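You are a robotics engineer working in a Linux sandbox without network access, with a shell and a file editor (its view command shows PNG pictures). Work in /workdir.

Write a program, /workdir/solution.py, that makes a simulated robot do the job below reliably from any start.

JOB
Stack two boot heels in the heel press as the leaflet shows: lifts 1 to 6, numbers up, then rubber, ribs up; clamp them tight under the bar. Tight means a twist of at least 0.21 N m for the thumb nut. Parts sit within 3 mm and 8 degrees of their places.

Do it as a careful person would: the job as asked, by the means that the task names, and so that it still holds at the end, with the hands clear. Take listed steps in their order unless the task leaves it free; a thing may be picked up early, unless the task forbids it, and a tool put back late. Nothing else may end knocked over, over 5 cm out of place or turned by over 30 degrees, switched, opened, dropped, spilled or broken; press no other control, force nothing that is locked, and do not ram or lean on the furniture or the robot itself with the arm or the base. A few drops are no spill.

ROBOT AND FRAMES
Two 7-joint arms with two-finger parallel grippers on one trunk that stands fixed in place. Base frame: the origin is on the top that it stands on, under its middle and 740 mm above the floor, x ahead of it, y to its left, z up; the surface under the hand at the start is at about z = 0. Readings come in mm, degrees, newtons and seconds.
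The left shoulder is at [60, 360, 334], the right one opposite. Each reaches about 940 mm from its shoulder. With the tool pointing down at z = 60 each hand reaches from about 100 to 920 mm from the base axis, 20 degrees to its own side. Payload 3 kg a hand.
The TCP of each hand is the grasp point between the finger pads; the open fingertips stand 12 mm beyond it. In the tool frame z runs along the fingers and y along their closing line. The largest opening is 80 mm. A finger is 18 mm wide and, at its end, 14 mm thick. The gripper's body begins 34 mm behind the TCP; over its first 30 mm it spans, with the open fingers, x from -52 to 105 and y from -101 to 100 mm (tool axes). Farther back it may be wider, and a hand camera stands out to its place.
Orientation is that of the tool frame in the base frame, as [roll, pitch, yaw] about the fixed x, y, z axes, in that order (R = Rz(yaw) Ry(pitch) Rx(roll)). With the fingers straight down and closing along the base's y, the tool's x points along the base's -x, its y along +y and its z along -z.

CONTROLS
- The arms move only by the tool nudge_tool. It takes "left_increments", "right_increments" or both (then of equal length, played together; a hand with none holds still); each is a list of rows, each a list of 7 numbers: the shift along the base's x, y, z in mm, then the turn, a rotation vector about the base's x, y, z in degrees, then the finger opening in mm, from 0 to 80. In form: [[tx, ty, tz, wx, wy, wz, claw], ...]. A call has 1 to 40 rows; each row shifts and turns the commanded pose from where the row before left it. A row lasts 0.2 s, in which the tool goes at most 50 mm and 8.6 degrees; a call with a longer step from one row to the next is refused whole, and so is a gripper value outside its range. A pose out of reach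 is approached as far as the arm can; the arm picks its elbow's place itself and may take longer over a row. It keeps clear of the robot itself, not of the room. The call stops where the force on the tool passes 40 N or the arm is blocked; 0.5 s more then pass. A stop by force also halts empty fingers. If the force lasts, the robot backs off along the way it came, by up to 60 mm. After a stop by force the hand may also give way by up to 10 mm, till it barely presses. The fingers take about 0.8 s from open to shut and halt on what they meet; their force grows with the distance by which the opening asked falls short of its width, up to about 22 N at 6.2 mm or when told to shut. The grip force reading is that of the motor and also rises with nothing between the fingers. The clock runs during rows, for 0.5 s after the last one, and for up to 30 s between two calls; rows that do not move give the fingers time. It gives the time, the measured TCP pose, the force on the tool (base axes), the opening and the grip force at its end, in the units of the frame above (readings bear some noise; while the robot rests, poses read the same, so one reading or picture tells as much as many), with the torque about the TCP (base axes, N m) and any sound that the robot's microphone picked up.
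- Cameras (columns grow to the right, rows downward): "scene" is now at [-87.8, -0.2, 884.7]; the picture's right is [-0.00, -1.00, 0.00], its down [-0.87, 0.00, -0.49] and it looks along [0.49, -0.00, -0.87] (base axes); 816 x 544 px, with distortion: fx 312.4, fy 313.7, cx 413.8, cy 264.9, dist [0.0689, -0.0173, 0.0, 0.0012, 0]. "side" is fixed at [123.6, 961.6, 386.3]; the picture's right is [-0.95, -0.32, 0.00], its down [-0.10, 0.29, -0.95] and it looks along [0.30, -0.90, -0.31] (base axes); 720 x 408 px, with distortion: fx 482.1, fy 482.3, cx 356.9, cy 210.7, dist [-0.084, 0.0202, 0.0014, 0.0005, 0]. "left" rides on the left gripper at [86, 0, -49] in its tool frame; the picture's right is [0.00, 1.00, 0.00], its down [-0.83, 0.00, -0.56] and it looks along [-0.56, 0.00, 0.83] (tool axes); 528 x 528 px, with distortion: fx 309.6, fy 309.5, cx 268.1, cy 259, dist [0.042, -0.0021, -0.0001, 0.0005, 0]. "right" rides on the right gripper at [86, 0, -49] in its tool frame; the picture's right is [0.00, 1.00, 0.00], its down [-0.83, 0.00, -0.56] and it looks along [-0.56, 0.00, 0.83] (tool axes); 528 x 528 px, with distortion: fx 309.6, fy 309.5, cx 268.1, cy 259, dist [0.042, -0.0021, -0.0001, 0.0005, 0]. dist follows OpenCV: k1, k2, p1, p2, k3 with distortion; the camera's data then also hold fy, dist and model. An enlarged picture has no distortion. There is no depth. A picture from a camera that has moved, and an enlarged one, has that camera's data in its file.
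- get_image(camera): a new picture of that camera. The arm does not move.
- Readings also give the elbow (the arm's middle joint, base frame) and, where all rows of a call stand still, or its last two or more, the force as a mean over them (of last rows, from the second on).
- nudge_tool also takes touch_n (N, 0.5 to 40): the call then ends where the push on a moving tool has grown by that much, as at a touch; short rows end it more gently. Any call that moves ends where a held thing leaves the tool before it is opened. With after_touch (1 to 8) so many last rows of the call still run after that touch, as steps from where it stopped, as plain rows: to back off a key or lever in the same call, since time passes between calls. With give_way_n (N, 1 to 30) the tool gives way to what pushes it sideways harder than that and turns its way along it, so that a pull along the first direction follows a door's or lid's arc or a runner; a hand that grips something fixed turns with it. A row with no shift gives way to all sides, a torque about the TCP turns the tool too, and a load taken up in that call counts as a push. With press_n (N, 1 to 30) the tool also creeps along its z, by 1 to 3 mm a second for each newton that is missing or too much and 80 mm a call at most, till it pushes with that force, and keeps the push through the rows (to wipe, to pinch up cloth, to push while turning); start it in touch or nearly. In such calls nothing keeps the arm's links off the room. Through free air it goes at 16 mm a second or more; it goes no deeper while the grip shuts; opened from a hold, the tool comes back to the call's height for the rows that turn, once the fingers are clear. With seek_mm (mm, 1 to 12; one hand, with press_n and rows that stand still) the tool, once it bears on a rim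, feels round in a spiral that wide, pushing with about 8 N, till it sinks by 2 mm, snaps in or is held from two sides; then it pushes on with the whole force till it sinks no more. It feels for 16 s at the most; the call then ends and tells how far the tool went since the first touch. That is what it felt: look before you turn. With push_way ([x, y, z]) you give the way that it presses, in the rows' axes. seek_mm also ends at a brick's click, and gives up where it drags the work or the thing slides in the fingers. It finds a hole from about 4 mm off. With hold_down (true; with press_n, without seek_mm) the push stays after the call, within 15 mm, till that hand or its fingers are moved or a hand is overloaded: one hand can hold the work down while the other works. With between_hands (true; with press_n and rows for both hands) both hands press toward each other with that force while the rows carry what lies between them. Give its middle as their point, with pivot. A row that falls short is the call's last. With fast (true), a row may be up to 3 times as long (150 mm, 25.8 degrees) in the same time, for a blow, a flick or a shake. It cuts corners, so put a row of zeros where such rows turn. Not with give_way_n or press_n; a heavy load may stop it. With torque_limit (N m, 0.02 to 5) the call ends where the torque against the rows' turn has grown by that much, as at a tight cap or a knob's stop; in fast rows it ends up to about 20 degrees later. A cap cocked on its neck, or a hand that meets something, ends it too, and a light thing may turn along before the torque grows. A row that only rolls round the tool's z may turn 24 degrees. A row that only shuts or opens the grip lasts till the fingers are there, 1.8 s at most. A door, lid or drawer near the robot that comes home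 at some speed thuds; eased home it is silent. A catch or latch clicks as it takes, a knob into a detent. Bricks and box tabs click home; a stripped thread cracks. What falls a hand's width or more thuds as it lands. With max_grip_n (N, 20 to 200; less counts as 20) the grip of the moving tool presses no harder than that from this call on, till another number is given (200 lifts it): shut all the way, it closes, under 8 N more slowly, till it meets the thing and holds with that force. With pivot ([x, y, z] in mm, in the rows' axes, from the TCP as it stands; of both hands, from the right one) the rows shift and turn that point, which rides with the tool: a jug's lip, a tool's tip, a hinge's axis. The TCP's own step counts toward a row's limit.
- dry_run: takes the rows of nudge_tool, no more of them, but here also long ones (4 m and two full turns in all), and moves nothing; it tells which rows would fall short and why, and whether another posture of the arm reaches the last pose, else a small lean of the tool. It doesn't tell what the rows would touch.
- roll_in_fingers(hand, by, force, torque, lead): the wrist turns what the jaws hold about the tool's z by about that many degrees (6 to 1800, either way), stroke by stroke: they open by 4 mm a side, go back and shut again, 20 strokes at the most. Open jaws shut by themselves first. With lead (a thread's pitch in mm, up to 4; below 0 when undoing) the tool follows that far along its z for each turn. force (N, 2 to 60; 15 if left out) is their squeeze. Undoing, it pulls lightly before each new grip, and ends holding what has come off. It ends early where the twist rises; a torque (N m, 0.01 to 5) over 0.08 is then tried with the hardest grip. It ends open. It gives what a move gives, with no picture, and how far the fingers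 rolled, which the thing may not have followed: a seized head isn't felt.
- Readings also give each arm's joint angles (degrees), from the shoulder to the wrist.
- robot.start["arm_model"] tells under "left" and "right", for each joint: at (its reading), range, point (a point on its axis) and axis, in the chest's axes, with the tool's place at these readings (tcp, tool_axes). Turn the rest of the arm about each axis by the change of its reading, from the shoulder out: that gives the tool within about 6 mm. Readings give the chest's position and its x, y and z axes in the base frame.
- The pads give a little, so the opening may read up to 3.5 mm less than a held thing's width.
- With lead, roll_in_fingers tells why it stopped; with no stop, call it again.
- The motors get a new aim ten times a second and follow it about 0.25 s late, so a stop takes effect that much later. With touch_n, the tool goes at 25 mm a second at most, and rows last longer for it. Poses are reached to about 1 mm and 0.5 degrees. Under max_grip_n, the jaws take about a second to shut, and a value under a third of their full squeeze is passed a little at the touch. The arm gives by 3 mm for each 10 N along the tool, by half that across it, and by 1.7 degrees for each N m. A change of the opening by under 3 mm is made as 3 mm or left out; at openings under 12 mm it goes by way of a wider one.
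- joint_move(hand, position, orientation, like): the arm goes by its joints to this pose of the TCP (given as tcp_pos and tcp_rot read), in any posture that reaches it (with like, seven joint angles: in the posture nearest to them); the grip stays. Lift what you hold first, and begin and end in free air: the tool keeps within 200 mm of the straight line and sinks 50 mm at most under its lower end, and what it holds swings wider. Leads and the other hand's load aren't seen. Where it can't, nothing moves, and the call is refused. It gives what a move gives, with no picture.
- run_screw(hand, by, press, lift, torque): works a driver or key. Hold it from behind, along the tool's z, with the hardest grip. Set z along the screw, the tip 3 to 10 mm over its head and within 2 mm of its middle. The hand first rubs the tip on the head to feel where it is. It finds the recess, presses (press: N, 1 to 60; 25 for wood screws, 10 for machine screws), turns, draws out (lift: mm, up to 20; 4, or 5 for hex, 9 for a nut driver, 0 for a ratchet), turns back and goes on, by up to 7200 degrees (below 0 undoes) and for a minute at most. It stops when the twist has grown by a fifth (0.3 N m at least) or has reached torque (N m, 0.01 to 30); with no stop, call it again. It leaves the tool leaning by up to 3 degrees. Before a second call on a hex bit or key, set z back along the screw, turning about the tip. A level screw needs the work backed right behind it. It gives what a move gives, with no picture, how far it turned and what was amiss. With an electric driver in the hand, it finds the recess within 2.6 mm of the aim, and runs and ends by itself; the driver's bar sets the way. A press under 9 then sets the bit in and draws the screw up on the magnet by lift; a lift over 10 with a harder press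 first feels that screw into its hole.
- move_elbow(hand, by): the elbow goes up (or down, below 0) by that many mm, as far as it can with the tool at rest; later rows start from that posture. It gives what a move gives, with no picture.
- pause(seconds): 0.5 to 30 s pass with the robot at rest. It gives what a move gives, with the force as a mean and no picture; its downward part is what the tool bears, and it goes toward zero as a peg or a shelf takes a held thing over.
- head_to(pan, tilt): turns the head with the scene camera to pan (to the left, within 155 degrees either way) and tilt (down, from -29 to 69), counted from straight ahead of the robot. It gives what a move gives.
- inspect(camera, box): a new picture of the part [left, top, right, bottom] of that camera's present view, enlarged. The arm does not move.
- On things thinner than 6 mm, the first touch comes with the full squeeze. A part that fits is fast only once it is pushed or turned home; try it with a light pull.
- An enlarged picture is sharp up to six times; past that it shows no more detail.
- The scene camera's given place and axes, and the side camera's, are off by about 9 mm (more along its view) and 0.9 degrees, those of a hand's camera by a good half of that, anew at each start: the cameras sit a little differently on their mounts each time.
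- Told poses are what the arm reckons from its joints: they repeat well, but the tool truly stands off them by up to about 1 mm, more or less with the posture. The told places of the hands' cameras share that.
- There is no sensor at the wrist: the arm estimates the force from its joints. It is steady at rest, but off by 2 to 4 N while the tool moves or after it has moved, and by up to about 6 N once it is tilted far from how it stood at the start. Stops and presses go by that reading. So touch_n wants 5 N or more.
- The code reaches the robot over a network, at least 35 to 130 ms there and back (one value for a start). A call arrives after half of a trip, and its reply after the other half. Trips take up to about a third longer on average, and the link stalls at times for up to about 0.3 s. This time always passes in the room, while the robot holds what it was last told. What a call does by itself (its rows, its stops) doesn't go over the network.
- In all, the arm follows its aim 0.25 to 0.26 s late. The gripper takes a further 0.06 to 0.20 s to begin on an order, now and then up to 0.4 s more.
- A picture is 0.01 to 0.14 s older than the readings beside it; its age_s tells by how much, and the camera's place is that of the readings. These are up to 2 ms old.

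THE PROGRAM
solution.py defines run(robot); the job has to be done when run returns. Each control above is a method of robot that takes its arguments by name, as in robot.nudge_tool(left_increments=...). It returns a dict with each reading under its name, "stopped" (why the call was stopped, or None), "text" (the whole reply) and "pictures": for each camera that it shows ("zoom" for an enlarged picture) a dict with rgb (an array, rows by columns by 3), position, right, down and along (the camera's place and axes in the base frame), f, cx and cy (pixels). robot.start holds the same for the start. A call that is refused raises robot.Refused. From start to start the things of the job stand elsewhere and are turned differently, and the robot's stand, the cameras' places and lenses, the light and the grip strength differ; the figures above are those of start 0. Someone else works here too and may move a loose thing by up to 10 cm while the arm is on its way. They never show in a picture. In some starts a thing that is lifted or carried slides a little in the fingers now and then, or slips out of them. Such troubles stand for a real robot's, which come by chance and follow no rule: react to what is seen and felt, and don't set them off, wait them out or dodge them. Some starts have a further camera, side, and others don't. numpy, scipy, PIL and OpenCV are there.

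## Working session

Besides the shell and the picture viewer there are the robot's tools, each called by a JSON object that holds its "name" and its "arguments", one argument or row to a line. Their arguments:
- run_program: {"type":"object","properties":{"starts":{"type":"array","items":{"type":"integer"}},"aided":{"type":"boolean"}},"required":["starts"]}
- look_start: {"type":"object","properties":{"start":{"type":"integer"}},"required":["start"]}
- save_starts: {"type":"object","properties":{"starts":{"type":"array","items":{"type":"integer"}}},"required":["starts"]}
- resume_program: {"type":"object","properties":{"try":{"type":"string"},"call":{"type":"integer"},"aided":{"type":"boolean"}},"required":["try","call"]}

Start 0 reads:
time: 0.0
left_tcp_pos: [458.8, 490.6, 293.8]
left_tcp_rot: [180.0, 0.0, 180.0]
left_contact_force: [0.0, 0.0, 0.0]
left_wrist_torque: [0.0, 0.0, 0.0]
left_gripper_width: 80.1
left_grasp_force: 0.0
left_joint angles: [-17.7, -19.5, -0.4, 145.4, -0.2, 54.0, -18.0]
left_elbow: [34.1, 352.1, 659.2]
right_tcp_pos: [638.2, 27.8, 284.4]
right_tcp_rot: [-180.0, 0.0, -180.0]
right_contact_force: [0.0, 0.0, 0.0]
right_wrist_torque: [0.0, 0.0, 0.0]
right_gripper_width: 80.1
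right_grasp_force: 0.3
right_joint angles: [29.5, 28.8, 5.5, 85.3, -2.9, 66.1, 35.5]
right_elbow: [251.0, -242.8, 572.0]
chest position: [-0.0, -0.1, 334.1]
chest axes: [[1.0, -0.0002, 0.0], [0.0002, 1.0, 0.0], [0.0, 0.0, 1.0]]
head pan, tilt: [-0.2, 60.6]
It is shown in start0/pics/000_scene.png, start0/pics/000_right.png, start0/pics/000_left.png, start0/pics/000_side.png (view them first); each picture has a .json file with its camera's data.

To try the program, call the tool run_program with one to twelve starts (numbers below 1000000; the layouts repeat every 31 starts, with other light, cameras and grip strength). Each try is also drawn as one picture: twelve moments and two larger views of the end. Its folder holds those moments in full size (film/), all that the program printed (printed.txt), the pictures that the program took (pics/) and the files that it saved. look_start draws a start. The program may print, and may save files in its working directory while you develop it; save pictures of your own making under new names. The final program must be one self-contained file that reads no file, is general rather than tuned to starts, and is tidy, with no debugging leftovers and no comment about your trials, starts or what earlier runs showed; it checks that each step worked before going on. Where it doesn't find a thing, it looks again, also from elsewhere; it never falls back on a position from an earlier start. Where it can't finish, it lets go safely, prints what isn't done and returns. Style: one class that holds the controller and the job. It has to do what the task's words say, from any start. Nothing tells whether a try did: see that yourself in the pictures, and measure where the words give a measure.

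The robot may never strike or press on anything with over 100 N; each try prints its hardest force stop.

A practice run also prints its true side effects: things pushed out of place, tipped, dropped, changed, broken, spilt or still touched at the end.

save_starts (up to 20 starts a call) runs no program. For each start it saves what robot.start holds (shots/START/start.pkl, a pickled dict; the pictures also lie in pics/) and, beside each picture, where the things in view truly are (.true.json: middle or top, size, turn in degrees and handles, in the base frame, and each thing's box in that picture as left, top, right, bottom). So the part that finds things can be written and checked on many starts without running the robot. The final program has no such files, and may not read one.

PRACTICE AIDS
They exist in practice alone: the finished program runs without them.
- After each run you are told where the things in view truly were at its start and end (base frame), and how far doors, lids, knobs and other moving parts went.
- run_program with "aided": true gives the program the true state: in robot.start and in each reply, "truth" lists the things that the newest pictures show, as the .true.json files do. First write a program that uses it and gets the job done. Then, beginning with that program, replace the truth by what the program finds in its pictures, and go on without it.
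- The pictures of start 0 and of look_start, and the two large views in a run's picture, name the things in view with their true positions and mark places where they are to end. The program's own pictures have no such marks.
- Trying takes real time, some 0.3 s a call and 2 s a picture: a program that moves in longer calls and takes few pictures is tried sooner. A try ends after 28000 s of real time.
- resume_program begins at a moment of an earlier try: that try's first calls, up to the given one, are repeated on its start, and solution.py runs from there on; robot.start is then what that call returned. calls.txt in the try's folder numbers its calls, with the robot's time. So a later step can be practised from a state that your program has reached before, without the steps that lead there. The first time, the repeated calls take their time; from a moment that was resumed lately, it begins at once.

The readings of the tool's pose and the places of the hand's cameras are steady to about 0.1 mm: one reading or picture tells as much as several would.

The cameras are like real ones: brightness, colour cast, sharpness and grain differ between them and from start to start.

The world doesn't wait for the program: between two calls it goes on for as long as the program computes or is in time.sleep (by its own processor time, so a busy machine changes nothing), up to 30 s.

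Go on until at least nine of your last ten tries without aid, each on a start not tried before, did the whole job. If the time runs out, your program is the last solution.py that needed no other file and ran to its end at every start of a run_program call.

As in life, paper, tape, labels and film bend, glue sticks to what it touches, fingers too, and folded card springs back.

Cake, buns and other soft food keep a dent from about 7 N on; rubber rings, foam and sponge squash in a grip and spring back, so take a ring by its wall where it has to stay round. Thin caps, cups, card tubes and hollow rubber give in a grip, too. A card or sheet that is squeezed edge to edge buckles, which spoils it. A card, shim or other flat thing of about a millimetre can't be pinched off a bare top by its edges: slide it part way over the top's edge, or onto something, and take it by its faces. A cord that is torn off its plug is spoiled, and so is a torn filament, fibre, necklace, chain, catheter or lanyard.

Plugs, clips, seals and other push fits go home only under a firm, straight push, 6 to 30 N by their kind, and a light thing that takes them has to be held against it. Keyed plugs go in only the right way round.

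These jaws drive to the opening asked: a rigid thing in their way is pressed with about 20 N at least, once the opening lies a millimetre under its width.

```bash
cd /workdir; ls -laR . | head -60; nproc; free -g; python3 -V; for f in start0/pics/*.json; do echo $f; cat $f; echo; done
```

```text
.:
total 16
drwxr-xr-x  4 agent agent 4096 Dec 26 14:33 .
drwxr-xr-x 22 root  root  4096 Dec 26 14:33 ..
drwxr-xr-x  2 agent agent 4096 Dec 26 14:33 pics
drwxr-xr-x  3 agent agent 4096 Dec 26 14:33 start0

./pics:
total 8
drwxr-xr-x 2 agent agent 4096 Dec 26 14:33 .
drwxr-xr-x 4 agent agent 4096 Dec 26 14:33 ..

./start0:
total 12
drwxr-xr-x 3 agent agent 4096 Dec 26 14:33 .
drwxr-xr-x 4 agent agent 4096 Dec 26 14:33 ..
drwxr-xr-x 2 agent agent 4096 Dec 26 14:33 pics

./start0/pics:
total 1712
drwxr-xr-x 2 agent agent   4096 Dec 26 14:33 .
drwxr-xr-x 3 agent agent   4096 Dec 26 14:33 ..
-rw-r--r-- 1 agent agent    267 Jan  1  1970 000_left.json
-rw-r--r-- 1 agent agent 348165 Jan  1  1970 000_left.png
-rw-r--r-- 1 agent agent    266 Jan  1  1970 000_right.json
-rw-r--r-- 1 agent agent 360586 Jan  1  1970 000_right.png
-rw-r--r-- 1 agent agent    267 Jan  1  1970 000_scene.json
-rw-r--r-- 1 agent agent 584061 Jan  1  1970 000_scene.png
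-rw-r--r-- 1 agent agent    268 Jan  1  1970 000_side.json
-rw-r--r-- 1 agent agent 423015 Jan  1  1970 000_side.png
2
               total        used        free      shared  buff/cache   available
Mem:               3           0           3           0           0           3
Swap:              0           0           0
Python 3.13.15
start0/pics/000_left.json
{"position": [372.8, 490.1, 342.8], "right": [0.0003, 1.0, 0.0014], "down": [0.8257, -0.0011, 0.564], "along": [0.564, 0.001, -0.8257], "f": 309.6, "cx": 268.1, "cy": 259.0, "fy": 309.5, "dist": [0.042, -0.0021, -0.0001, 0.0005, 0], "model": "radial", "age_s": 0.037}
start0/pics/000_right.json
{"position": [551.2, 27.5, 331.4], "right": [0.0, 1.0, 0.0016], "down": [0.8258, -0.0009, 0.5639], "along": [0.5639, 0.0012, -0.8258], "f": 309.6, "cx": 268.1, "cy": 259.0, "fy": 309.5, "dist": [0.042, -0.0021, -0.0001, 0.0005, 0], "model": "radial", "age_s": 0.016}
start0/pics/000_scene.json
{"position": [-87.8, -0.2, 884.7], "right": [-0.0029, -1.0, 0.0], "down": [-0.8712, 0.0025, -0.4909], "along": [0.4909, -0.0014, -0.8712], "f": 312.4, "cx": 413.8, "cy": 264.9, "fy": 313.7, "dist": [0.0689, -0.0173, 0.0, 0.0012, 0], "model": "radial", "age_s": 0.038}
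start0/pics/000_side.json
{"position": [123.6, 961.6, 386.3], "right": [-0.9481, -0.318, 0.0], "down": [-0.099, 0.295, -0.9504], "along": [0.3022, -0.901, -0.3111], "f": 482.1, "cx": 356.9, "cy": 210.7, "fy": 482.3, "dist": [-0.084, 0.0202, 0.0014, 0.0005, 0], "model": "radial", "age_s": 0.06}
```

View /workdir/start0/pics/000_scene.png

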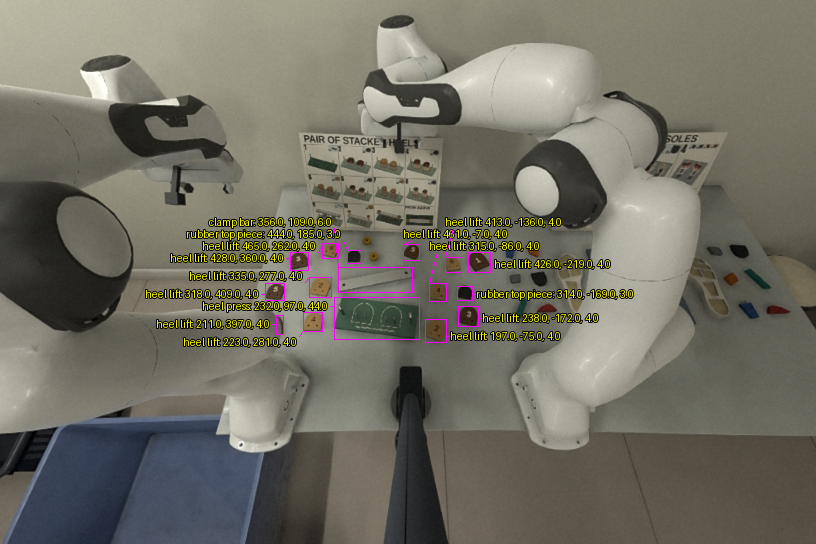

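View /workdir/start0/pics/000_right.png

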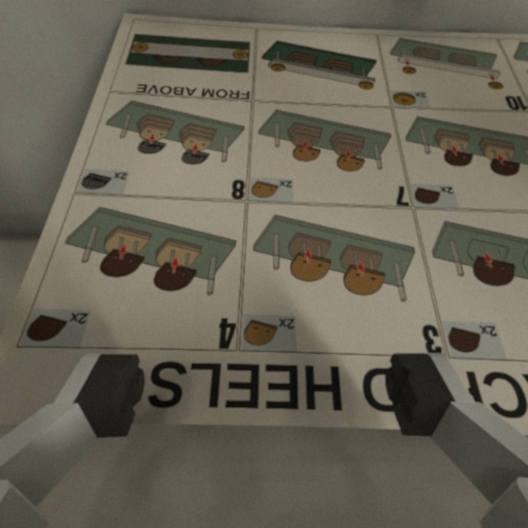

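View /workdir/start0/pics/000_left.png

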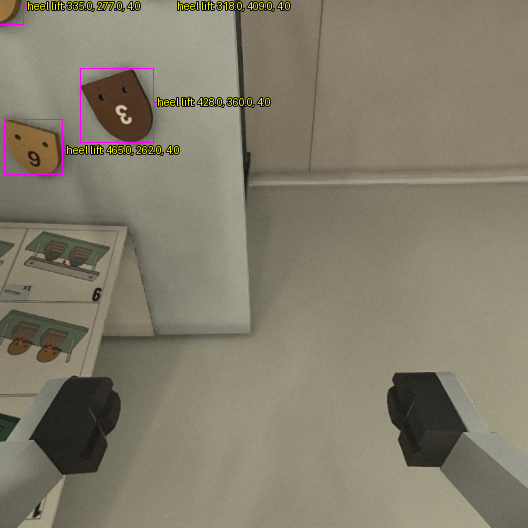

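View /workdir/start0/pics/000_side.png

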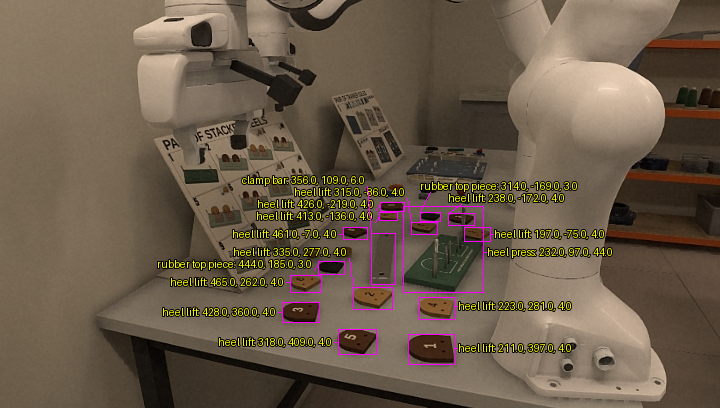

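{"name": "save_starts", "arguments": {
  "starts": [0,1,2,3,4,5,6,7,8,9,10,11,12,13,14,15]
}}

```text
shots/0: start.pkl, pics/000_scene.true.json, pics/000_right.true.json, pics/000_left.true.json, pics/000_side.true.json
shots/1: start.pkl, pics/000_scene.true.json, pics/000_right.true.json, pics/000_left.true.json, pics/000_side.true.json
shots/2: start.pkl, pics/000_scene.true.json, pics/000_right.true.json, pics/000_left.true.json, pics/000_side.true.json
shots/3: start.pkl, pics/000_scene.true.json, pics/000_right.true.json, pics/000_left.true.json, pics/000_side.true.json
shots/4: start.pkl, pics/000_scene.true.json, pics/000_right.true.json, pics/000_left.true.json, pics/000_side.true.json
shots/5: start.pkl, pics/000_scene.true.json, pics/000_right.true.json, pics/000_left.true.json, pics/000_side.true.json
shots/6: start.pkl, pics/000_scene.true.json, pics/000_right.true.json, pics/000_left.true.json, pics/000_side.true.json
shots/7: start.pkl, pics/000_scene.true.json, pics/000_right.true.json, pics/000_left.true.json, pics/000_side.true.json
shots/8: start.pkl, pics/000_scene.true.json, pics/000_right.true.json, pics/000_left.true.json, pics/000_side.true.json
shots/9: start.pkl, pics/000_scene.true.json, pics/000_right.true.json, pics/000_left.true.json, pics/000_side.true.json
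shots/10: start.pkl, pics/000_scene.true.json, pics/000_right.true.json, pics/000_left.true.json, pics/000_side.true.json
shots/11: start.pkl, pics/000_scene.true.json, pics/000_right.true.json, pics/000_left.true.json, pics/000_side.true.json
shots/12: start.pkl, pics/000_scene.true.json, pics/000_right.true.json, pics/000_left.true.json, pics/000_side.true.json
shots/13: start.pkl, pics/000_scene.true.json, pics/000_right.true.json, pics/000_left.true.json, pics/000_side.true.json
shots/14: start.pkl, pics/000_scene.true.json, pics/000_right.true.json, pics/000_left.true.json, pics/000_side.true.json
shots/15: start.pkl, pics/000_scene.true.json, pics/000_right.true.json, pics/000_left.true.json, pics/000_side.true.json
```

```bash
cd /workdir; ls -R shots/0; cat shots/0/pics/000_scene.true.json; python3 -c "
import pickle
d=pickle.load(open('shots/0/start.pkl','rb'))
for k,v in d.items():
    if k=='pictures':
        for c,p in v.items(): print(c,{a:(b if a!='rgb' else b.shape) for a,b in p.items()})
    else: print(k,':',v)
"; pip list 2>/dev/null
```

```text
shots/0:
pics
start.pkl

shots/0/pics:
000_left.json
000_left.png
000_left.true.json
000_right.json
000_right.png
000_right.true.json
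000_scene.json
000_scene.png
000_scene.true.json
000_side.json
000_side.png
000_side.true.json
{"time_s": 0.0, "things": [{"name": "heel press", "centre": [232.0, 97.0, 44.0], "size": [232.0, 96.0, 89.0], "yaw": -98.0, "tilt": 0, "foot_top_z": [0.0, 89.0], "box": [334, 297, 419, 339]}, {"name": "heel lift", "centre": [211.0, 397.0, 4.0], "size": [57.0, 62.0, 7.0], "yaw": -77.0, "tilt": 0, "foot_top_z": [0.0, 7.0], "box": [276, 315, 283, 334]}, {"name": "heel lift", "centre": [426.0, -219.0, 4.0], "size": [57.0, 62.0, 7.0], "yaw": -65.0, "tilt": 0, "foot_top_z": [0.0, 7.0], "box": [468, 252, 490, 272]}, {"name": "heel lift", "centre": [197.0, -75.0, 4.0], "size": [55.0, 59.0, 7.0], "yaw": -110.0, "tilt": 0, "foot_top_z": [0.0, 7.0], "box": [425, 319, 446, 342]}, {"name": "heel lift", "centre": [335.0, 277.0, 4.0], "size": [55.0, 59.0, 7.0], "yaw": -100.0, "tilt": 0, "foot_top_z": [0.0, 7.0], "box": [309, 277, 331, 297]}, {"name": "heel lift", "centre": [238.0, -172.0, 4.0], "size": [53.0, 56.0, 7.0], "yaw": -104.0, "tilt": 0, "foot_top_z": [0.0, 7.0], "box": [458, 306, 478, 326]}, {"name": "heel lift", "centre": [428.0, 360.0, 4.0], "size": [53.0, 56.0, 7.0], "yaw": -75.0, "tilt": 0, "foot_top_z": [0.0, 7.0], "box": [290, 252, 308, 270]}, {"name": "heel lift", "centre": [315.0, -86.0, 4.0], "size": [50.0, 53.0, 7.0], "yaw": -101.0, "tilt": 0, "foot_top_z": [0.0, 7.0], "box": [429, 283, 446, 301]}, {"name": "heel lift", "centre": [223.0, 281.0, 4.0], "size": [50.0, 53.0, 7.0], "yaw": -90.0, "tilt": 0, "foot_top_z": [0.0, 7.0], "box": [303, 312, 322, 331]}, {"name": "heel lift", "centre": [461.0, -7.0, 4.0], "size": [47.0, 50.0, 7.0], "yaw": -114.0, "tilt": 0, "foot_top_z": [0.0, 7.0], "box": [403, 244, 419, 260]}, {"name": "heel lift", "centre": [318.0, 409.0, 4.0], "size":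 [47.0, 50.0, 7.0], "yaw": -97.0, "tilt": 0, "foot_top_z": [0.0, 7.0], "box": [265, 283, 284, 300]}, {"name": "heel lift", "centre": [465.0, 262.0, 4.0], "size": [45.0, 47.0, 7.0], "yaw": -106.0, "tilt": 0, "foot_top_z": [0.0, 7.0], "box": [322, 243, 338, 258]}, {"name": "heel lift", "centre": [413.0, -136.0, 4.0], "size": [45.0, 47.0, 7.0], "yaw": -79.0, "tilt": 0, "foot_top_z": [0.0, 7.0], "box": [445, 257, 461, 272]}, {"name": "rubber top piece", "centre": [444.0, 185.0, 3.0], "size": [42.0, 44.0, 6.0], "yaw": -88.0, "tilt": 0, "foot_top_z": [0.0, 6.0], "box": [347, 250, 361, 263]}, {"name": "rubber top piece", "centre": [314.0, -169.0, 3.0], "size": [42.0, 44.0, 6.0], "yaw": -101.0, "tilt": 0, "foot_top_z": [0.0, 6.0], "box": [457, 286, 472, 300]}, {"name": "clamp bar", "centre": [356.0, 109.0, 6.0], "size": [228.0, 34.0, 12.0], "yaw": -78.0, "tilt": 0, "foot_top_z": [0.0, 12.0], "box": [338, 267, 412, 292]}]}stopped : None
text : time: 0.0
left_tcp_pos: [458.8, 490.6, 293.8]
left_tcp_rot: [180.0, 0.0, 180.0]
left_contact_force: [0.0, 0.0, 0.0]
left_wrist_torque: [0.0, 0.0, 0.0]
left_gripper_width: 80.1
left_grasp_force: 0.0
left_joint angles: [-17.7, -19.5, -0.4, 145.4, -0.2, 54.0, -18.0]
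left_elbow: [34.1, 352.1, 659.2]
right_tcp_pos: [638.2, 27.8, 284.4]
right_tcp_rot: [-180.0, 0.0, -180.0]
right_contact_force: [0.0, 0.0, 0.0]
right_wrist_torque: [0.0, 0.0, 0.0]
right_gripper_width: 80.1
right_grasp_force: 0.3
right_joint angles: [29.5, 28.8, 5.5, 85.3, -2.9, 66.1, 35.5]
right_elbow: [251.0, -242.8, 572.0]
chest position: [-0.0, -0.1, 334.1]
chest axes: [[1.0, -0.0002, 0.0], [0.0002, 1.0, 0.0], [0.0, 0.0, 1.0]]
head pan, tilt: [-0.2, 60.6]
time : 0.0
left_tcp_pos : [458.8, 490.6, 293.8]
left_tcp_rot : [180.0, 0.0, 180.0]
left_contact_force : [0.0, 0.0, 0.0]
left_wrist_torque : [0.0, 0.0, 0.0]
left_gripper_width : 80.1
left_grasp_force : 0.0
left_joint angles : [-17.7, -19.5, -0.4, 145.4, -0.2, 54.0, -18.0]
left_elbow : [34.1, 352.1, 659.2]
right_tcp_pos : [638.2, 27.8, 284.4]
right_tcp_rot : [-180.0, 0.0, -180.0]
right_contact_force : [0.0, 0.0, 0.0]
right_wrist_torque : [0.0, 0.0, 0.0]
right_gripper_width : 80.1
right_grasp_force : 0.3
right_joint angles : [29.5, 28.8, 5.5, 85.3, -2.9, 66.1, 35.5]
right_elbow : [251.0, -242.8, 572.0]
chest position : [-0.0, -0.1, 334.1]
chest axes : [[1.0, -0.0002, 0.0], [0.0002, 1.0, 0.0], [0.0, 0.0, 1.0]]
head pan, tilt : [-0.2, 60.6]
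scene {'position': array([-8.780e+01, -2.000e-01,  8.847e+02]), 'right': array([-0.0029, -1.    ,  0.    ]), 'down': array([-0.8712,  0.0025, -0.4909]), 'along': array([ 0.4909, -0.0014, -0.8712]), 'f': 312.4, 'cx': 413.8, 'cy': 264.9, 'fy': 313.7, 'dist': array([ 0.0689, -0.0173,  0.    ,  0.0012,  0.    ]), 'model': 'radial', 'age_s': 0.038, 'rgb': (544, 816, 3)}
right {'position': array([551.2,  27.5, 331.4]), 'right': array([0.    , 1.    , 0.0016]), 'down': array([ 0.8258, -0.0009,  0.5639]), 'along': array([ 0.5639,  0.0012, -0.8258]), 'f': 309.6, 'cx': 268.1, 'cy': 259.0, 'fy': 309.5, 'dist': array([ 0.042 , -0.0021, -0.0001,  0.0005,  0.    ]), 'model': 'radial', 'age_s': 0.016, 'rgb': (528, 528, 3)}
left {'position': array([372.8, 490.1, 342.8]), 'right': array([3.0e-04, 1.0e+00, 1.4e-03]), 'down': array([ 0.8257, -0.0011,  0.564 ]), 'along': array([ 0.564 ,  0.001 , -0.8257]), 'f': 309.6, 'cx': 268.1, 'cy': 259.0, 'fy': 309.5, 'dist': array([ 0.042 , -0.0021, -0.0001,  0.0005,  0.    ]), 'model': 'radial', 'age_s': 0.037, 'rgb': (528, 528, 3)}
side {'position': array([123.6, 961.6, 386.3]), 'right': array([-0.9481, -0.318 ,  0.    ]), 'down': array([-0.099 ,  0.295 , -0.9504]), 'along': array([ 0.3022, -0.901 , -0.3111]), 'f': 482.1, 'cx': 356.9, 'cy': 210.7, 'fy': 482.3, 'dist': array([-0.084 ,  0.0202,  0.0014,  0.0005,  0.    ]), 'model': 'radial', 'age_s': 0.06, 'rgb': (408, 720, 3)}
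arm_model : {'left': {'at': [-17.73, -19.48, -0.42, 145.44, -0.17, 54.04, -18.03], 'range': [[-164.0, 164.0], [-99.0, 99.0], [-164.0, 164.0], [6.0, 174.0], [-164.0, 164.0], [-33.0, 179.0], [-209.0, 119.0]], 'point': [[60.0, 360.0, 0.0], [60.0, 360.0, 0.0], [-40.4, 327.9, 298.0], [33.5, 352.2, 325.5], [375.1, 463.6, 166.7], [375.1, 463.6, 166.7], [458.8, 490.8, 59.7]], 'axis': [[0.0, 0.0, -1.0], [-0.3045, 0.9525, 0.0], [0.3176, 0.1015, -0.9428], [-0.311, 0.9504, -0.0024], [-0.7697, -0.2504, 0.5873], [-0.3094, 0.9509, -0.0001], [0.0, 0.0001, 1.0]], 'slides': [False, False, False, False, False, False, False], 'tcp': [458.8, 490.8, -40.3], 'tool_axes': [[-1.0, 0.0002, 0.0], [0.0002, 1.0, -0.0001], [0.0, -0.0001, -1.0]]}, 'right': {'at': [29.48, 28.75, 5.5, 85.28, -2.88, 66.12, 35.48], 'range': [[-164.0, 164.0], [-99.0, 99.0], [-164.0, 164.0], [6.0, 174.0], [-164.0, 164.0], [-33.0, 179.0], [-209.0, 119.0]], 'point': [[60.0, -360.0, 0.0], [60.0, -360.0, 0.0], [192.3, -285.2, 277.1], [251.1, -242.9, 237.6], [566.6, -23.1, 157.3], [566.6, -23.1, 157.3], [638.2, 27.9, 50.3]], 'axis': [[0.0, 0.0, 1.0], [-0.4921, 0.8705, 0.0], [0.4188, 0.2367, 0.8767], [-0.563, 0.8252, 0.0461], [0.7445, 0.5307, -0.4051], [-0.5803, 0.8144, 0.0002], [-0.0004, 0.0, -1.0]], 'slides': [False, False, False, False, False, False, False], 'tcp': [638.2, 27.9, -49.7], 'tool_axes': [[-1.0, 0.0001, 0.0004], [0.0001, 1.0, 0.0], [-0.0004, 0.0, -1.0]]}}
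```

```bash
cd /workdir; python3 -c "
import numpy,scipy,PIL,cv2; print(numpy.__version__,scipy.__version__,PIL.__version__,cv2.__version__)
import json,pickle
for s in range(16):
    d=pickle.load(open(f'shots/{s}/start.pkl','rb'))
    print(s,d['left_tcp_pos'],d['left_tcp_rot'],d['right_tcp_pos'],d['right_tcp_rot'],d['chest position'],d['head pan, tilt'],list(d['pictures']), d['pictures']['scene']['position'], d['pictures']['scene']['rgb'].shape,d['pictures']['scene']['f'], d['pictures']['left']['rgb'].shape,d['pictures']['left']['f'])
    t=json.load(open(f'shots/{s}/pics/000_scene.true.json'))['things']
    print('    ',[(x['name'][:6],x['centre'][:2],x['yaw']) for x in t])
"
python3 -c "
from PIL import Image
ims=[Image.open(f'/workdir/shots/{s}/pics/000_scene.png') for s in range(16)]
for k in range(4):
    M=Image.new('RGB',(816*2,544*2))
    for i in range(4): M.paste(ims[k*4+i].resize((816,544)),((i%2)*816,(i//2)*544))
    M.save(f'/tmp/m{k}.png')
"
```

```text
2.3.5 1.16.1 12.3.0 4.12.0
0 [458.8, 490.6, 293.8] [180.0, 0.0, 180.0] [638.2, 27.8, 284.4] [-180.0, 0.0, -180.0] [-0.0, -0.1, 334.1] [-0.2, 60.6] ['scene', 'right', 'left', 'side'] [-8.780e+01 -2.000e-01  8.847e+02] (544, 816, 3) 312.4 (528, 528, 3) 309.6
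     [('heel p', [232.0, 97.0], -98.0), ('heel l', [211.0, 397.0], -77.0), ('heel l', [426.0, -219.0], -65.0), ('heel l', [197.0, -75.0], -110.0), ('heel l', [335.0, 277.0], -100.0), ('heel l', [238.0, -172.0], -104.0), ('heel l', [428.0, 360.0], -75.0), ('heel l', [315.0, -86.0], -101.0), ('heel l', [223.0, 281.0], -90.0), ('heel l', [461.0, -7.0], -114.0), ('heel l', [318.0, 409.0], -97.0), ('heel l', [465.0, 262.0], -106.0), ('heel l', [413.0, -136.0], -79.0), ('rubber', [444.0, 185.0], -88.0), ('rubber', [314.0, -169.0], -101.0), ('clamp ', [356.0, 109.0], -78.0)]
1 [316.9, 424.8, 356.2] [180.0, 0.0, 180.0] [590.8, 60.0, 298.8] [180.0, 0.0, -180.0] [-0.0, 0.1, 334.0] [26.7, 62.3] ['scene', 'right', 'left', 'side'] [-97.6  31.5 882.6] (544, 816, 3) 314.7 (528, 528, 3) 309.6
     [('heel p', [262.0, 305.0], -87.0), ('heel l', [149.0, 510.0], -128.0), ('heel l', [452.0, 33.0], -69.0), ('heel l', [156.0, 125.0], -95.0), ('heel l', [355.0, 468.0], -89.0), ('heel l', [241.0, 98.0], -61.0), ('heel l', [410.0, 556.0], -93.0), ('heel l', [351.0, 103.0], -83.0), ('heel l', [271.0, 476.0], -71.0), ('heel l', [494.0, 216.0], -130.0), ('heel l', [243.0, 566.0], -100.0), ('heel l', [493.0, 467.0], -88.0), ('heel l', [452.0, 133.0], -100.0), ('rubber', [498.0, 365.0], -93.0), ('rubber', [231.0, 6.0], -102.0), ('clamp ', [357.0, 292.0], -86.0)]
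2 [514.5, 432.4, 270.9] [-180.0, 0.1, 180.0] [656.2, -36.0, 306.4] [-180.0, 0.1, 179.9] [0.1, -0.0, 333.9] [6.4, 66.0] ['scene', 'right', 'left', 'side'] [-95.8   7.2 878.2] (544, 816, 3) 409.2 (528, 528, 3) 309.6
     [('heel p', [262.0, 102.0], -103.0), ('heel l', [205.0, 416.0], -93.0), ('heel l', [482.0, -178.0], -110.0), ('heel l', [134.0, -29.0], -107.0), ('heel l', [344.0, 292.0], -93.0), ('heel l', [182.0, -125.0], -53.0), ('heel l', [454.0, 372.0], -64.0), ('heel l', [359.0, -106.0], -85.0), ('heel l', [224.0, 288.0], -54.0), ('heel l', [468.0, -11.0], -93.0), ('heel l', [342.0, 412.0], -86.0), ('heel l', [453.0, 248.0], -96.0), ('heel l', [437.0, -96.0], -89.0), ('rubber', [437.0, 166.0], -83.0), ('rubber', [363.0, -192.0], -92.0), ('clamp ', [368.0, 100.0], -90.0)]
3 [383.0, 551.7, 286.1] [-180.0, -0.1, -180.0] [556.9, 56.8, 350.4] [-180.0, 0.0, 180.0] [0.1, -0.1, 334.0] [30.4, 63.5] ['scene', 'right', 'left', 'side'] [-101.2   34.5  881.1] (544, 816, 3) 375.7 (528, 528, 3) 309.6
     [('heel p', [230.0, 288.0], -89.0), ('heel l', [156.0, 509.0], -94.0), ('heel l', [499.0, 48.0], -85.0), ('heel l', [249.0, 114.0], -88.0), ('heel l', [340.0, 485.0], -108.0), ('heel l', [135.0, 41.0], -104.0), ('heel l', [440.0, 566.0], -102.0), ('heel l', [326.0, 127.0], -100.0), ('heel l', [257.0, 509.0], -82.0), ('heel l', [465.0, 188.0], -95.0), ('heel l', [339.0, 570.0], -73.0), ('heel l', [462.0, 470.0], -86.0), ('heel l', [423.0, 105.0], -94.0), ('rubber', [439.0, 358.0], -101.0), ('rubber', [367.0, 24.0], -55.0), ('clamp ', [327.0, 299.0], -84.0)]
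4 [422.9, 521.9, 353.0] [180.0, 0.0, -180.0] [562.7, 11.0, 351.2] [180.0, 0.0, -180.0] [-0.1, 0.0, 334.0] [23.7, 65.7] ['scene', 'right', 'left', 'side'] [-100.1   26.3  877.8] (544, 816, 3) 304.1 (528, 528, 3) 309.6
     [('heel p', [253.0, 90.0], -96.0), ('heel l', [198.0, 412.0], -110.0), ('heel l', [495.0, -191.0], -86.0), ('heel l', [257.0, -84.0], -94.0), ('heel l', [349.0, 274.0], -100.0), ('heel l', [170.0, -195.0], -86.0), ('heel l', [502.0, 368.0], -70.0), ('heel l', [354.0, -82.0], -72.0), ('heel l', [215.0, 281.0], -107.0), ('heel l', [482.0, 36.0], -88.0), ('heel l', [355.0, 404.0], -83.0), ('heel l', [446.0, 281.0], -67.0), ('heel l', [445.0, -54.0], -103.0), ('rubber', [462.0, 193.0], -95.0), ('rubber', [243.0, -184.0], -66.0), ('clamp ', [368.0, 110.0], -88.0)]
5 [447.1, 528.8, 314.7] [179.9, 0.1, -180.0] [527.7, -15.7, 346.5] [179.9, 0.0, -180.0] [0.0, 0.0, 333.8] [15.0, 65.2] ['scene', 'right', 'left', 'side'] [-96.4  17.  879.2] (544, 816, 3) 355.3 (528, 528, 3) 309.6
     [('heel p', [226.0, 108.0], -119.0), ('heel l', [184.0, 382.0], -119.0), ('heel l', [415.0, -238.0], -78.0), ('heel l', [262.0, -65.0], -91.0), ('heel l', [331.0, 292.0], -96.0), ('heel l', [170.0, -146.0], -110.0), ('heel l', [419.0, 368.0], -135.0), ('heel l', [356.0, -98.0], -86.0), ('heel l', [188.0, 280.0], -109.0), ('heel l', [482.0, 22.0], -69.0), ('heel l', [304.0, 399.0], -99.0), ('heel l', [499.0, 269.0], -98.0), ('heel l', [445.0, -64.0], -109.0), ('rubber', [422.0, 263.0], -72.0), ('rubber', [286.0, -180.0], -105.0), ('clamp ', [366.0, 88.0], -86.0)]
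6 [396.4, 483.4, 374.1] [-180.0, 0.1, -180.0] [567.1, 54.5, 317.9] [180.0, 0.0, -180.0] [-0.2, 0.2, 334.1] [21.4, 63.3] ['scene', 'right', 'left', 'side'] [-96.2  25.1 881.4] (544, 816, 3) 339.5 (528, 528, 3) 309.6
     [('heel p', [272.0, 312.0], -86.0), ('heel l', [140.0, 510.0], -118.0), ('heel l', [523.0, 39.0], -62.0), ('heel l', [253.0, 110.0], -118.0), ('heel l', [345.0, 489.0], -106.0), ('heel l', [157.0, 131.0], -120.0), ('heel l', [443.0, 578.0], -119.0), ('heel l', [339.0, 115.0], -103.0), ('heel l', [261.0, 475.0], -85.0), ('heel l', [461.0, 220.0], -97.0), ('heel l', [295.0, 583.0], -50.0), ('heel l', [471.0, 454.0], -105.0), ('heel l', [421.0, 82.0], -68.0), ('rubber', [458.0, 377.0], -92.0), ('rubber', [262.0, 24.0], -121.0), ('clamp ', [376.0, 295.0], -87.0)]
7 [365.8, 563.5, 301.1] [-180.0, 0.0, 180.0] [481.7, 59.0, 367.2] [-179.9, -0.1, 179.9] [-0.1, -0.1, 334.1] [29.1, 60.8] ['scene', 'right', 'left', 'side'] [-97.1  35.  884.4] (544, 816, 3) 335.1 (528, 528, 3) 309.6
     [('heel p', [239.0, 292.0], -93.0), ('heel l', [156.0, 563.0], -107.0), ('heel l', [459.0, 13.0], -92.0), ('heel l', [220.0, 115.0], -105.0), ('heel l', [352.0, 466.0], -96.0), ('heel l', [185.0, 2.0], -78.0), ('heel l', [438.0, 602.0], -100.0), ('heel l', [319.0, 115.0], -84.0), ('heel l', [256.0, 490.0], -94.0), ('heel l', [473.0, 191.0], -99.0), ('heel l', [340.0, 618.0], -86.0), ('heel l', [433.0, 466.0], -84.0), ('heel l', [459.0, 107.0], -88.0), ('rubber', [466.0, 366.0], -94.0), ('rubber', [371.0, 37.0], -127.0), ('clamp ', [346.0, 295.0], -99.0)]
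8 [464.7, 485.7, 300.3] [179.9, 0.0, -180.0] [557.4, -52.4, 272.7] [-180.0, 0.0, 179.9] [0.0, 0.0, 333.9] [12.8, 62.4] ['scene', 'right', 'left', 'side'] [-91.9  15.5 882.6] (544, 816, 3) 407.0 (528, 528, 3) 309.6
     [('heel p', [228.0, 109.0], -94.0), ('heel l', [205.0, 377.0], -120.0), ('heel l', [436.0, -220.0], -57.0), ('heel l', [184.0, -93.0], -68.0), ('heel l', [348.0, 289.0], -99.0), ('heel l', [229.0, -194.0], -111.0), ('heel l', [457.0, 411.0], -119.0), ('heel l', [327.0, -84.0], -108.0), ('heel l', [252.0, 280.0], -90.0), ('heel l', [451.0, 13.0], -109.0), ('heel l', [307.0, 418.0], -81.0), ('heel l', [457.0, 299.0], -87.0), ('heel l', [460.0, -91.0], -79.0), ('rubber', [452.0, 234.0], -100.0), ('rubber', [328.0, -182.0], -79.0), ('clamp ', [363.0, 78.0], -90.0)]
9 [300.6, 433.8, 343.3] [179.8, -0.1, -179.9] [557.3, 50.8, 306.3] [180.0, 0.0, -180.0] [-0.1, -0.1, 333.8] [34.6, 63.6] ['scene', 'right', 'left', 'side'] [-103.9   38.8  881.1] (544, 816, 3) 410.9 (528, 528, 3) 309.6
     [('heel p', [257.0, 297.0], -76.0), ('heel l', [147.0, 517.0], -114.0), ('heel l', [415.0, 35.0], -115.0), ('heel l', [125.0, 195.0], -83.0), ('heel l', [327.0, 487.0], -87.0), ('heel l', [126.0, 37.0], -65.0), ('heel l', [476.0, 560.0], -119.0), ('heel l', [238.0, 97.0], -95.0), ('heel l', [250.0, 501.0], -83.0), ('heel l', [461.0, 211.0], -99.0), ('heel l', [284.0, 606.0], -106.0), ('heel l', [472.0, 461.0], -93.0), ('heel l', [440.0, 131.0], -72.0), ('rubber', [446.0, 352.0], -99.0), ('rubber', [269.0, 10.0], -88.0), ('clamp ', [374.0, 317.0], -93.0)]
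10 [440.3, 518.0, 323.3] [180.0, 0.0, 180.0] [554.7, 75.9, 296.5] [180.0, 0.0, -180.0] [0.0, 0.0, 334.2] [34.9, 60.5] ['scene', 'right', 'left', 'side'] [-100.7   41.4  884.8] (544, 816, 3) 385.0 (528, 528, 3) 309.6
     [('heel p', [244.0, 401.0], -101.0), ('heel l', [169.0, 694.0], -125.0), ('heel l', [471.0, 150.0], -86.0), ('heel l', [208.0, 233.0], -95.0), ('heel l', [330.0, 601.0], -93.0), ('heel l', [210.0, 152.0], -112.0), ('heel l', [457.0, 665.0], -105.0), ('heel l', [322.0, 198.0], -88.0), ('heel l', [192.0, 574.0], -89.0), ('heel l', [458.0, 313.0], -93.0), ('heel l', [279.0, 708.0], -49.0), ('heel l', [482.0, 556.0], -72.0), ('heel l', [466.0, 238.0], -74.0), ('rubber', [482.0, 486.0], -83.0), ('rubber', [343.0, 103.0], -70.0), ('clamp ', [362.0, 382.0], -94.0)]
11 [465.9, 483.8, 298.1] [180.0, 0.0, 180.0] [602.5, -73.5, 272.2] [-179.9, 0.0, 180.0] [0.2, 0.2, 334.0] [-2.5, 64.1] ['scene', 'right', 'left', 'side'] [-92.7  -2.8 880.5] (544, 816, 3) 398.2 (528, 528, 3) 309.6
     [('heel p', [198.0, 68.0], -89.0), ('heel l', [70.0, 209.0], -96.0), ('heel l', [407.0, -250.0], -100.0), ('heel l', [91.0, -99.0], -58.0), ('heel l', [296.0, 230.0], -89.0), ('heel l', [191.0, -269.0], -66.0), ('heel l', [412.0, 313.0], -77.0), ('heel l', [252.0, -131.0], -83.0), ('heel l', [155.0, 246.0], -108.0), ('heel l', [385.0, -11.0], -80.0), ('heel l', [259.0, 358.0], -116.0), ('heel l', [413.0, 229.0], -113.0), ('heel l', [353.0, -152.0], -111.0), ('rubber', [434.0, 142.0], -80.0), ('rubber', [281.0, -232.0], -99.0), ('clamp ', [308.0, 67.0], -94.0)]
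12 [484.8, 465.6, 266.1] [179.8, 0.0, 179.8] [623.0, 43.3, 332.1] [-180.0, 0.0, -179.9] [-0.0, -0.1, 334.2] [21.2, 67.3] ['scene', 'right', 'left', 'side'] [-101.5   22.7  876.8] (544, 816, 3) 324.5 (528, 528, 3) 309.6
     [('heel p', [261.0, 97.0], -88.0), ('heel l', [178.0, 403.0], -74.0), ('heel l', [496.0, -181.0], -121.0), ('heel l', [225.0, -73.0], -106.0), ('heel l', [347.0, 283.0], -65.0), ('heel l', [113.0, -113.0], -62.0), ('heel l', [473.0, 387.0], -85.0), ('heel l', [321.0, -65.0], -84.0), ('heel l', [148.0, 239.0], -97.0), ('heel l', [452.0, 0.0], -128.0), ('heel l', [257.0, 314.0], -79.0), ('heel l', [475.0, 279.0], -108.0), ('heel l', [416.0, -80.0], -100.0), ('rubber', [422.0, 187.0], -95.0), ('rubber', [242.0, -188.0], -64.0), ('clamp ', [346.0, 97.0], -90.0)]
13 [482.3, 385.7, 268.5] [179.9, 0.0, -180.0] [666.3, -39.4, 298.7] [180.0, 0.0, -180.0] [0.0, 0.0, 334.0] [16.5, 65.9] ['scene', 'right', 'left', 'side'] [-97.9  18.4 878.4] (544, 816, 3) 315.4 (528, 528, 3) 309.6
     [('heel p', [246.0, 100.0], -97.0), ('heel l', [182.0, 394.0], -115.0), ('heel l', [448.0, -214.0], -121.0), ('heel l', [143.0, -77.0], -69.0), ('heel l', [348.0, 276.0], -86.0), ('heel l', [243.0, -163.0], -93.0), ('heel l', [461.0, 410.0], -106.0), ('heel l', [320.0, -86.0], -76.0), ('heel l', [138.0, 179.0], -101.0), ('heel l', [466.0, 11.0], -112.0), ('heel l', [306.0, 389.0], -112.0), ('heel l', [452.0, 266.0], -103.0), ('heel l', [395.0, -86.0], -89.0), ('rubber', [427.0, 169.0], -95.0), ('rubber', [319.0, -208.0], -129.0), ('clamp ', [346.0, 84.0], -93.0)]
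14 [485.5, 464.8, 281.7] [-180.0, 0.0, -180.0] [673.5, -44.2, 313.0] [-180.0, 0.0, 180.0] [0.1, -0.1, 333.9] [17.0, 65.8] ['scene', 'right', 'left', 'side'] [-98.   19.1 878.5] (544, 816, 3) 395.7 (528, 528, 3) 309.6
     [('heel p', [220.0, 89.0], -89.0), ('heel l', [205.0, 376.0], -56.0), ('heel l', [522.0, -76.0], -85.0), ('heel l', [222.0, -95.0], -90.0), ('heel l', [359.0, 290.0], -87.0), ('heel l', [139.0, -85.0], -119.0), ('heel l', [463.0, 381.0], -113.0), ('heel l', [321.0, -82.0], -96.0), ('heel l', [177.0, 255.0], -95.0), ('heel l', [430.0, 2.0], -103.0), ('heel l', [254.0, 286.0], -115.0), ('heel l', [481.0, 272.0], -88.0), ('heel l', [415.0, -145.0], -100.0), ('rubber', [474.0, 149.0], -79.0), ('rubber', [295.0, -179.0], -92.0), ('clamp ', [349.0, 112.0], -85.0)]
15 [456.1, 370.0, 334.3] [180.0, -0.1, 180.0] [556.5, -66.0, 329.7] [180.0, 0.1, 180.0] [0.0, -0.1, 334.1] [2.4, 65.4] ['scene', 'right', 'left', 'side'] [-94.5   2.7 878.9] (544, 816, 3) 397.8 (528, 528, 3) 309.6
     [('heel p', [223.0, 104.0], -97.0), ('heel l', [170.0, 295.0], -88.0), ('heel l', [361.0, -249.0], -109.0), ('heel l', [166.0, -100.0], -65.0), ('heel l', [353.0, 271.0], -99.0), ('heel l', [251.0, -205.0], -64.0), ('heel l', [422.0, 418.0], -88.0), ('heel l', [272.0, -86.0], -72.0), ('heel l', [249.0, 285.0], -94.0), ('heel l', [428.0, -13.0], -85.0), ('heel l', [303.0, 410.0], -87.0), ('heel l', [464.0, 292.0], -108.0), ('heel l', [485.0, -90.0], -79.0), ('rubber', [446.0, 213.0], -93.0), ('rubber', [359.0, -71.0], -90.0), ('clamp ', [352.0, 102.0], -89.0)]
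```

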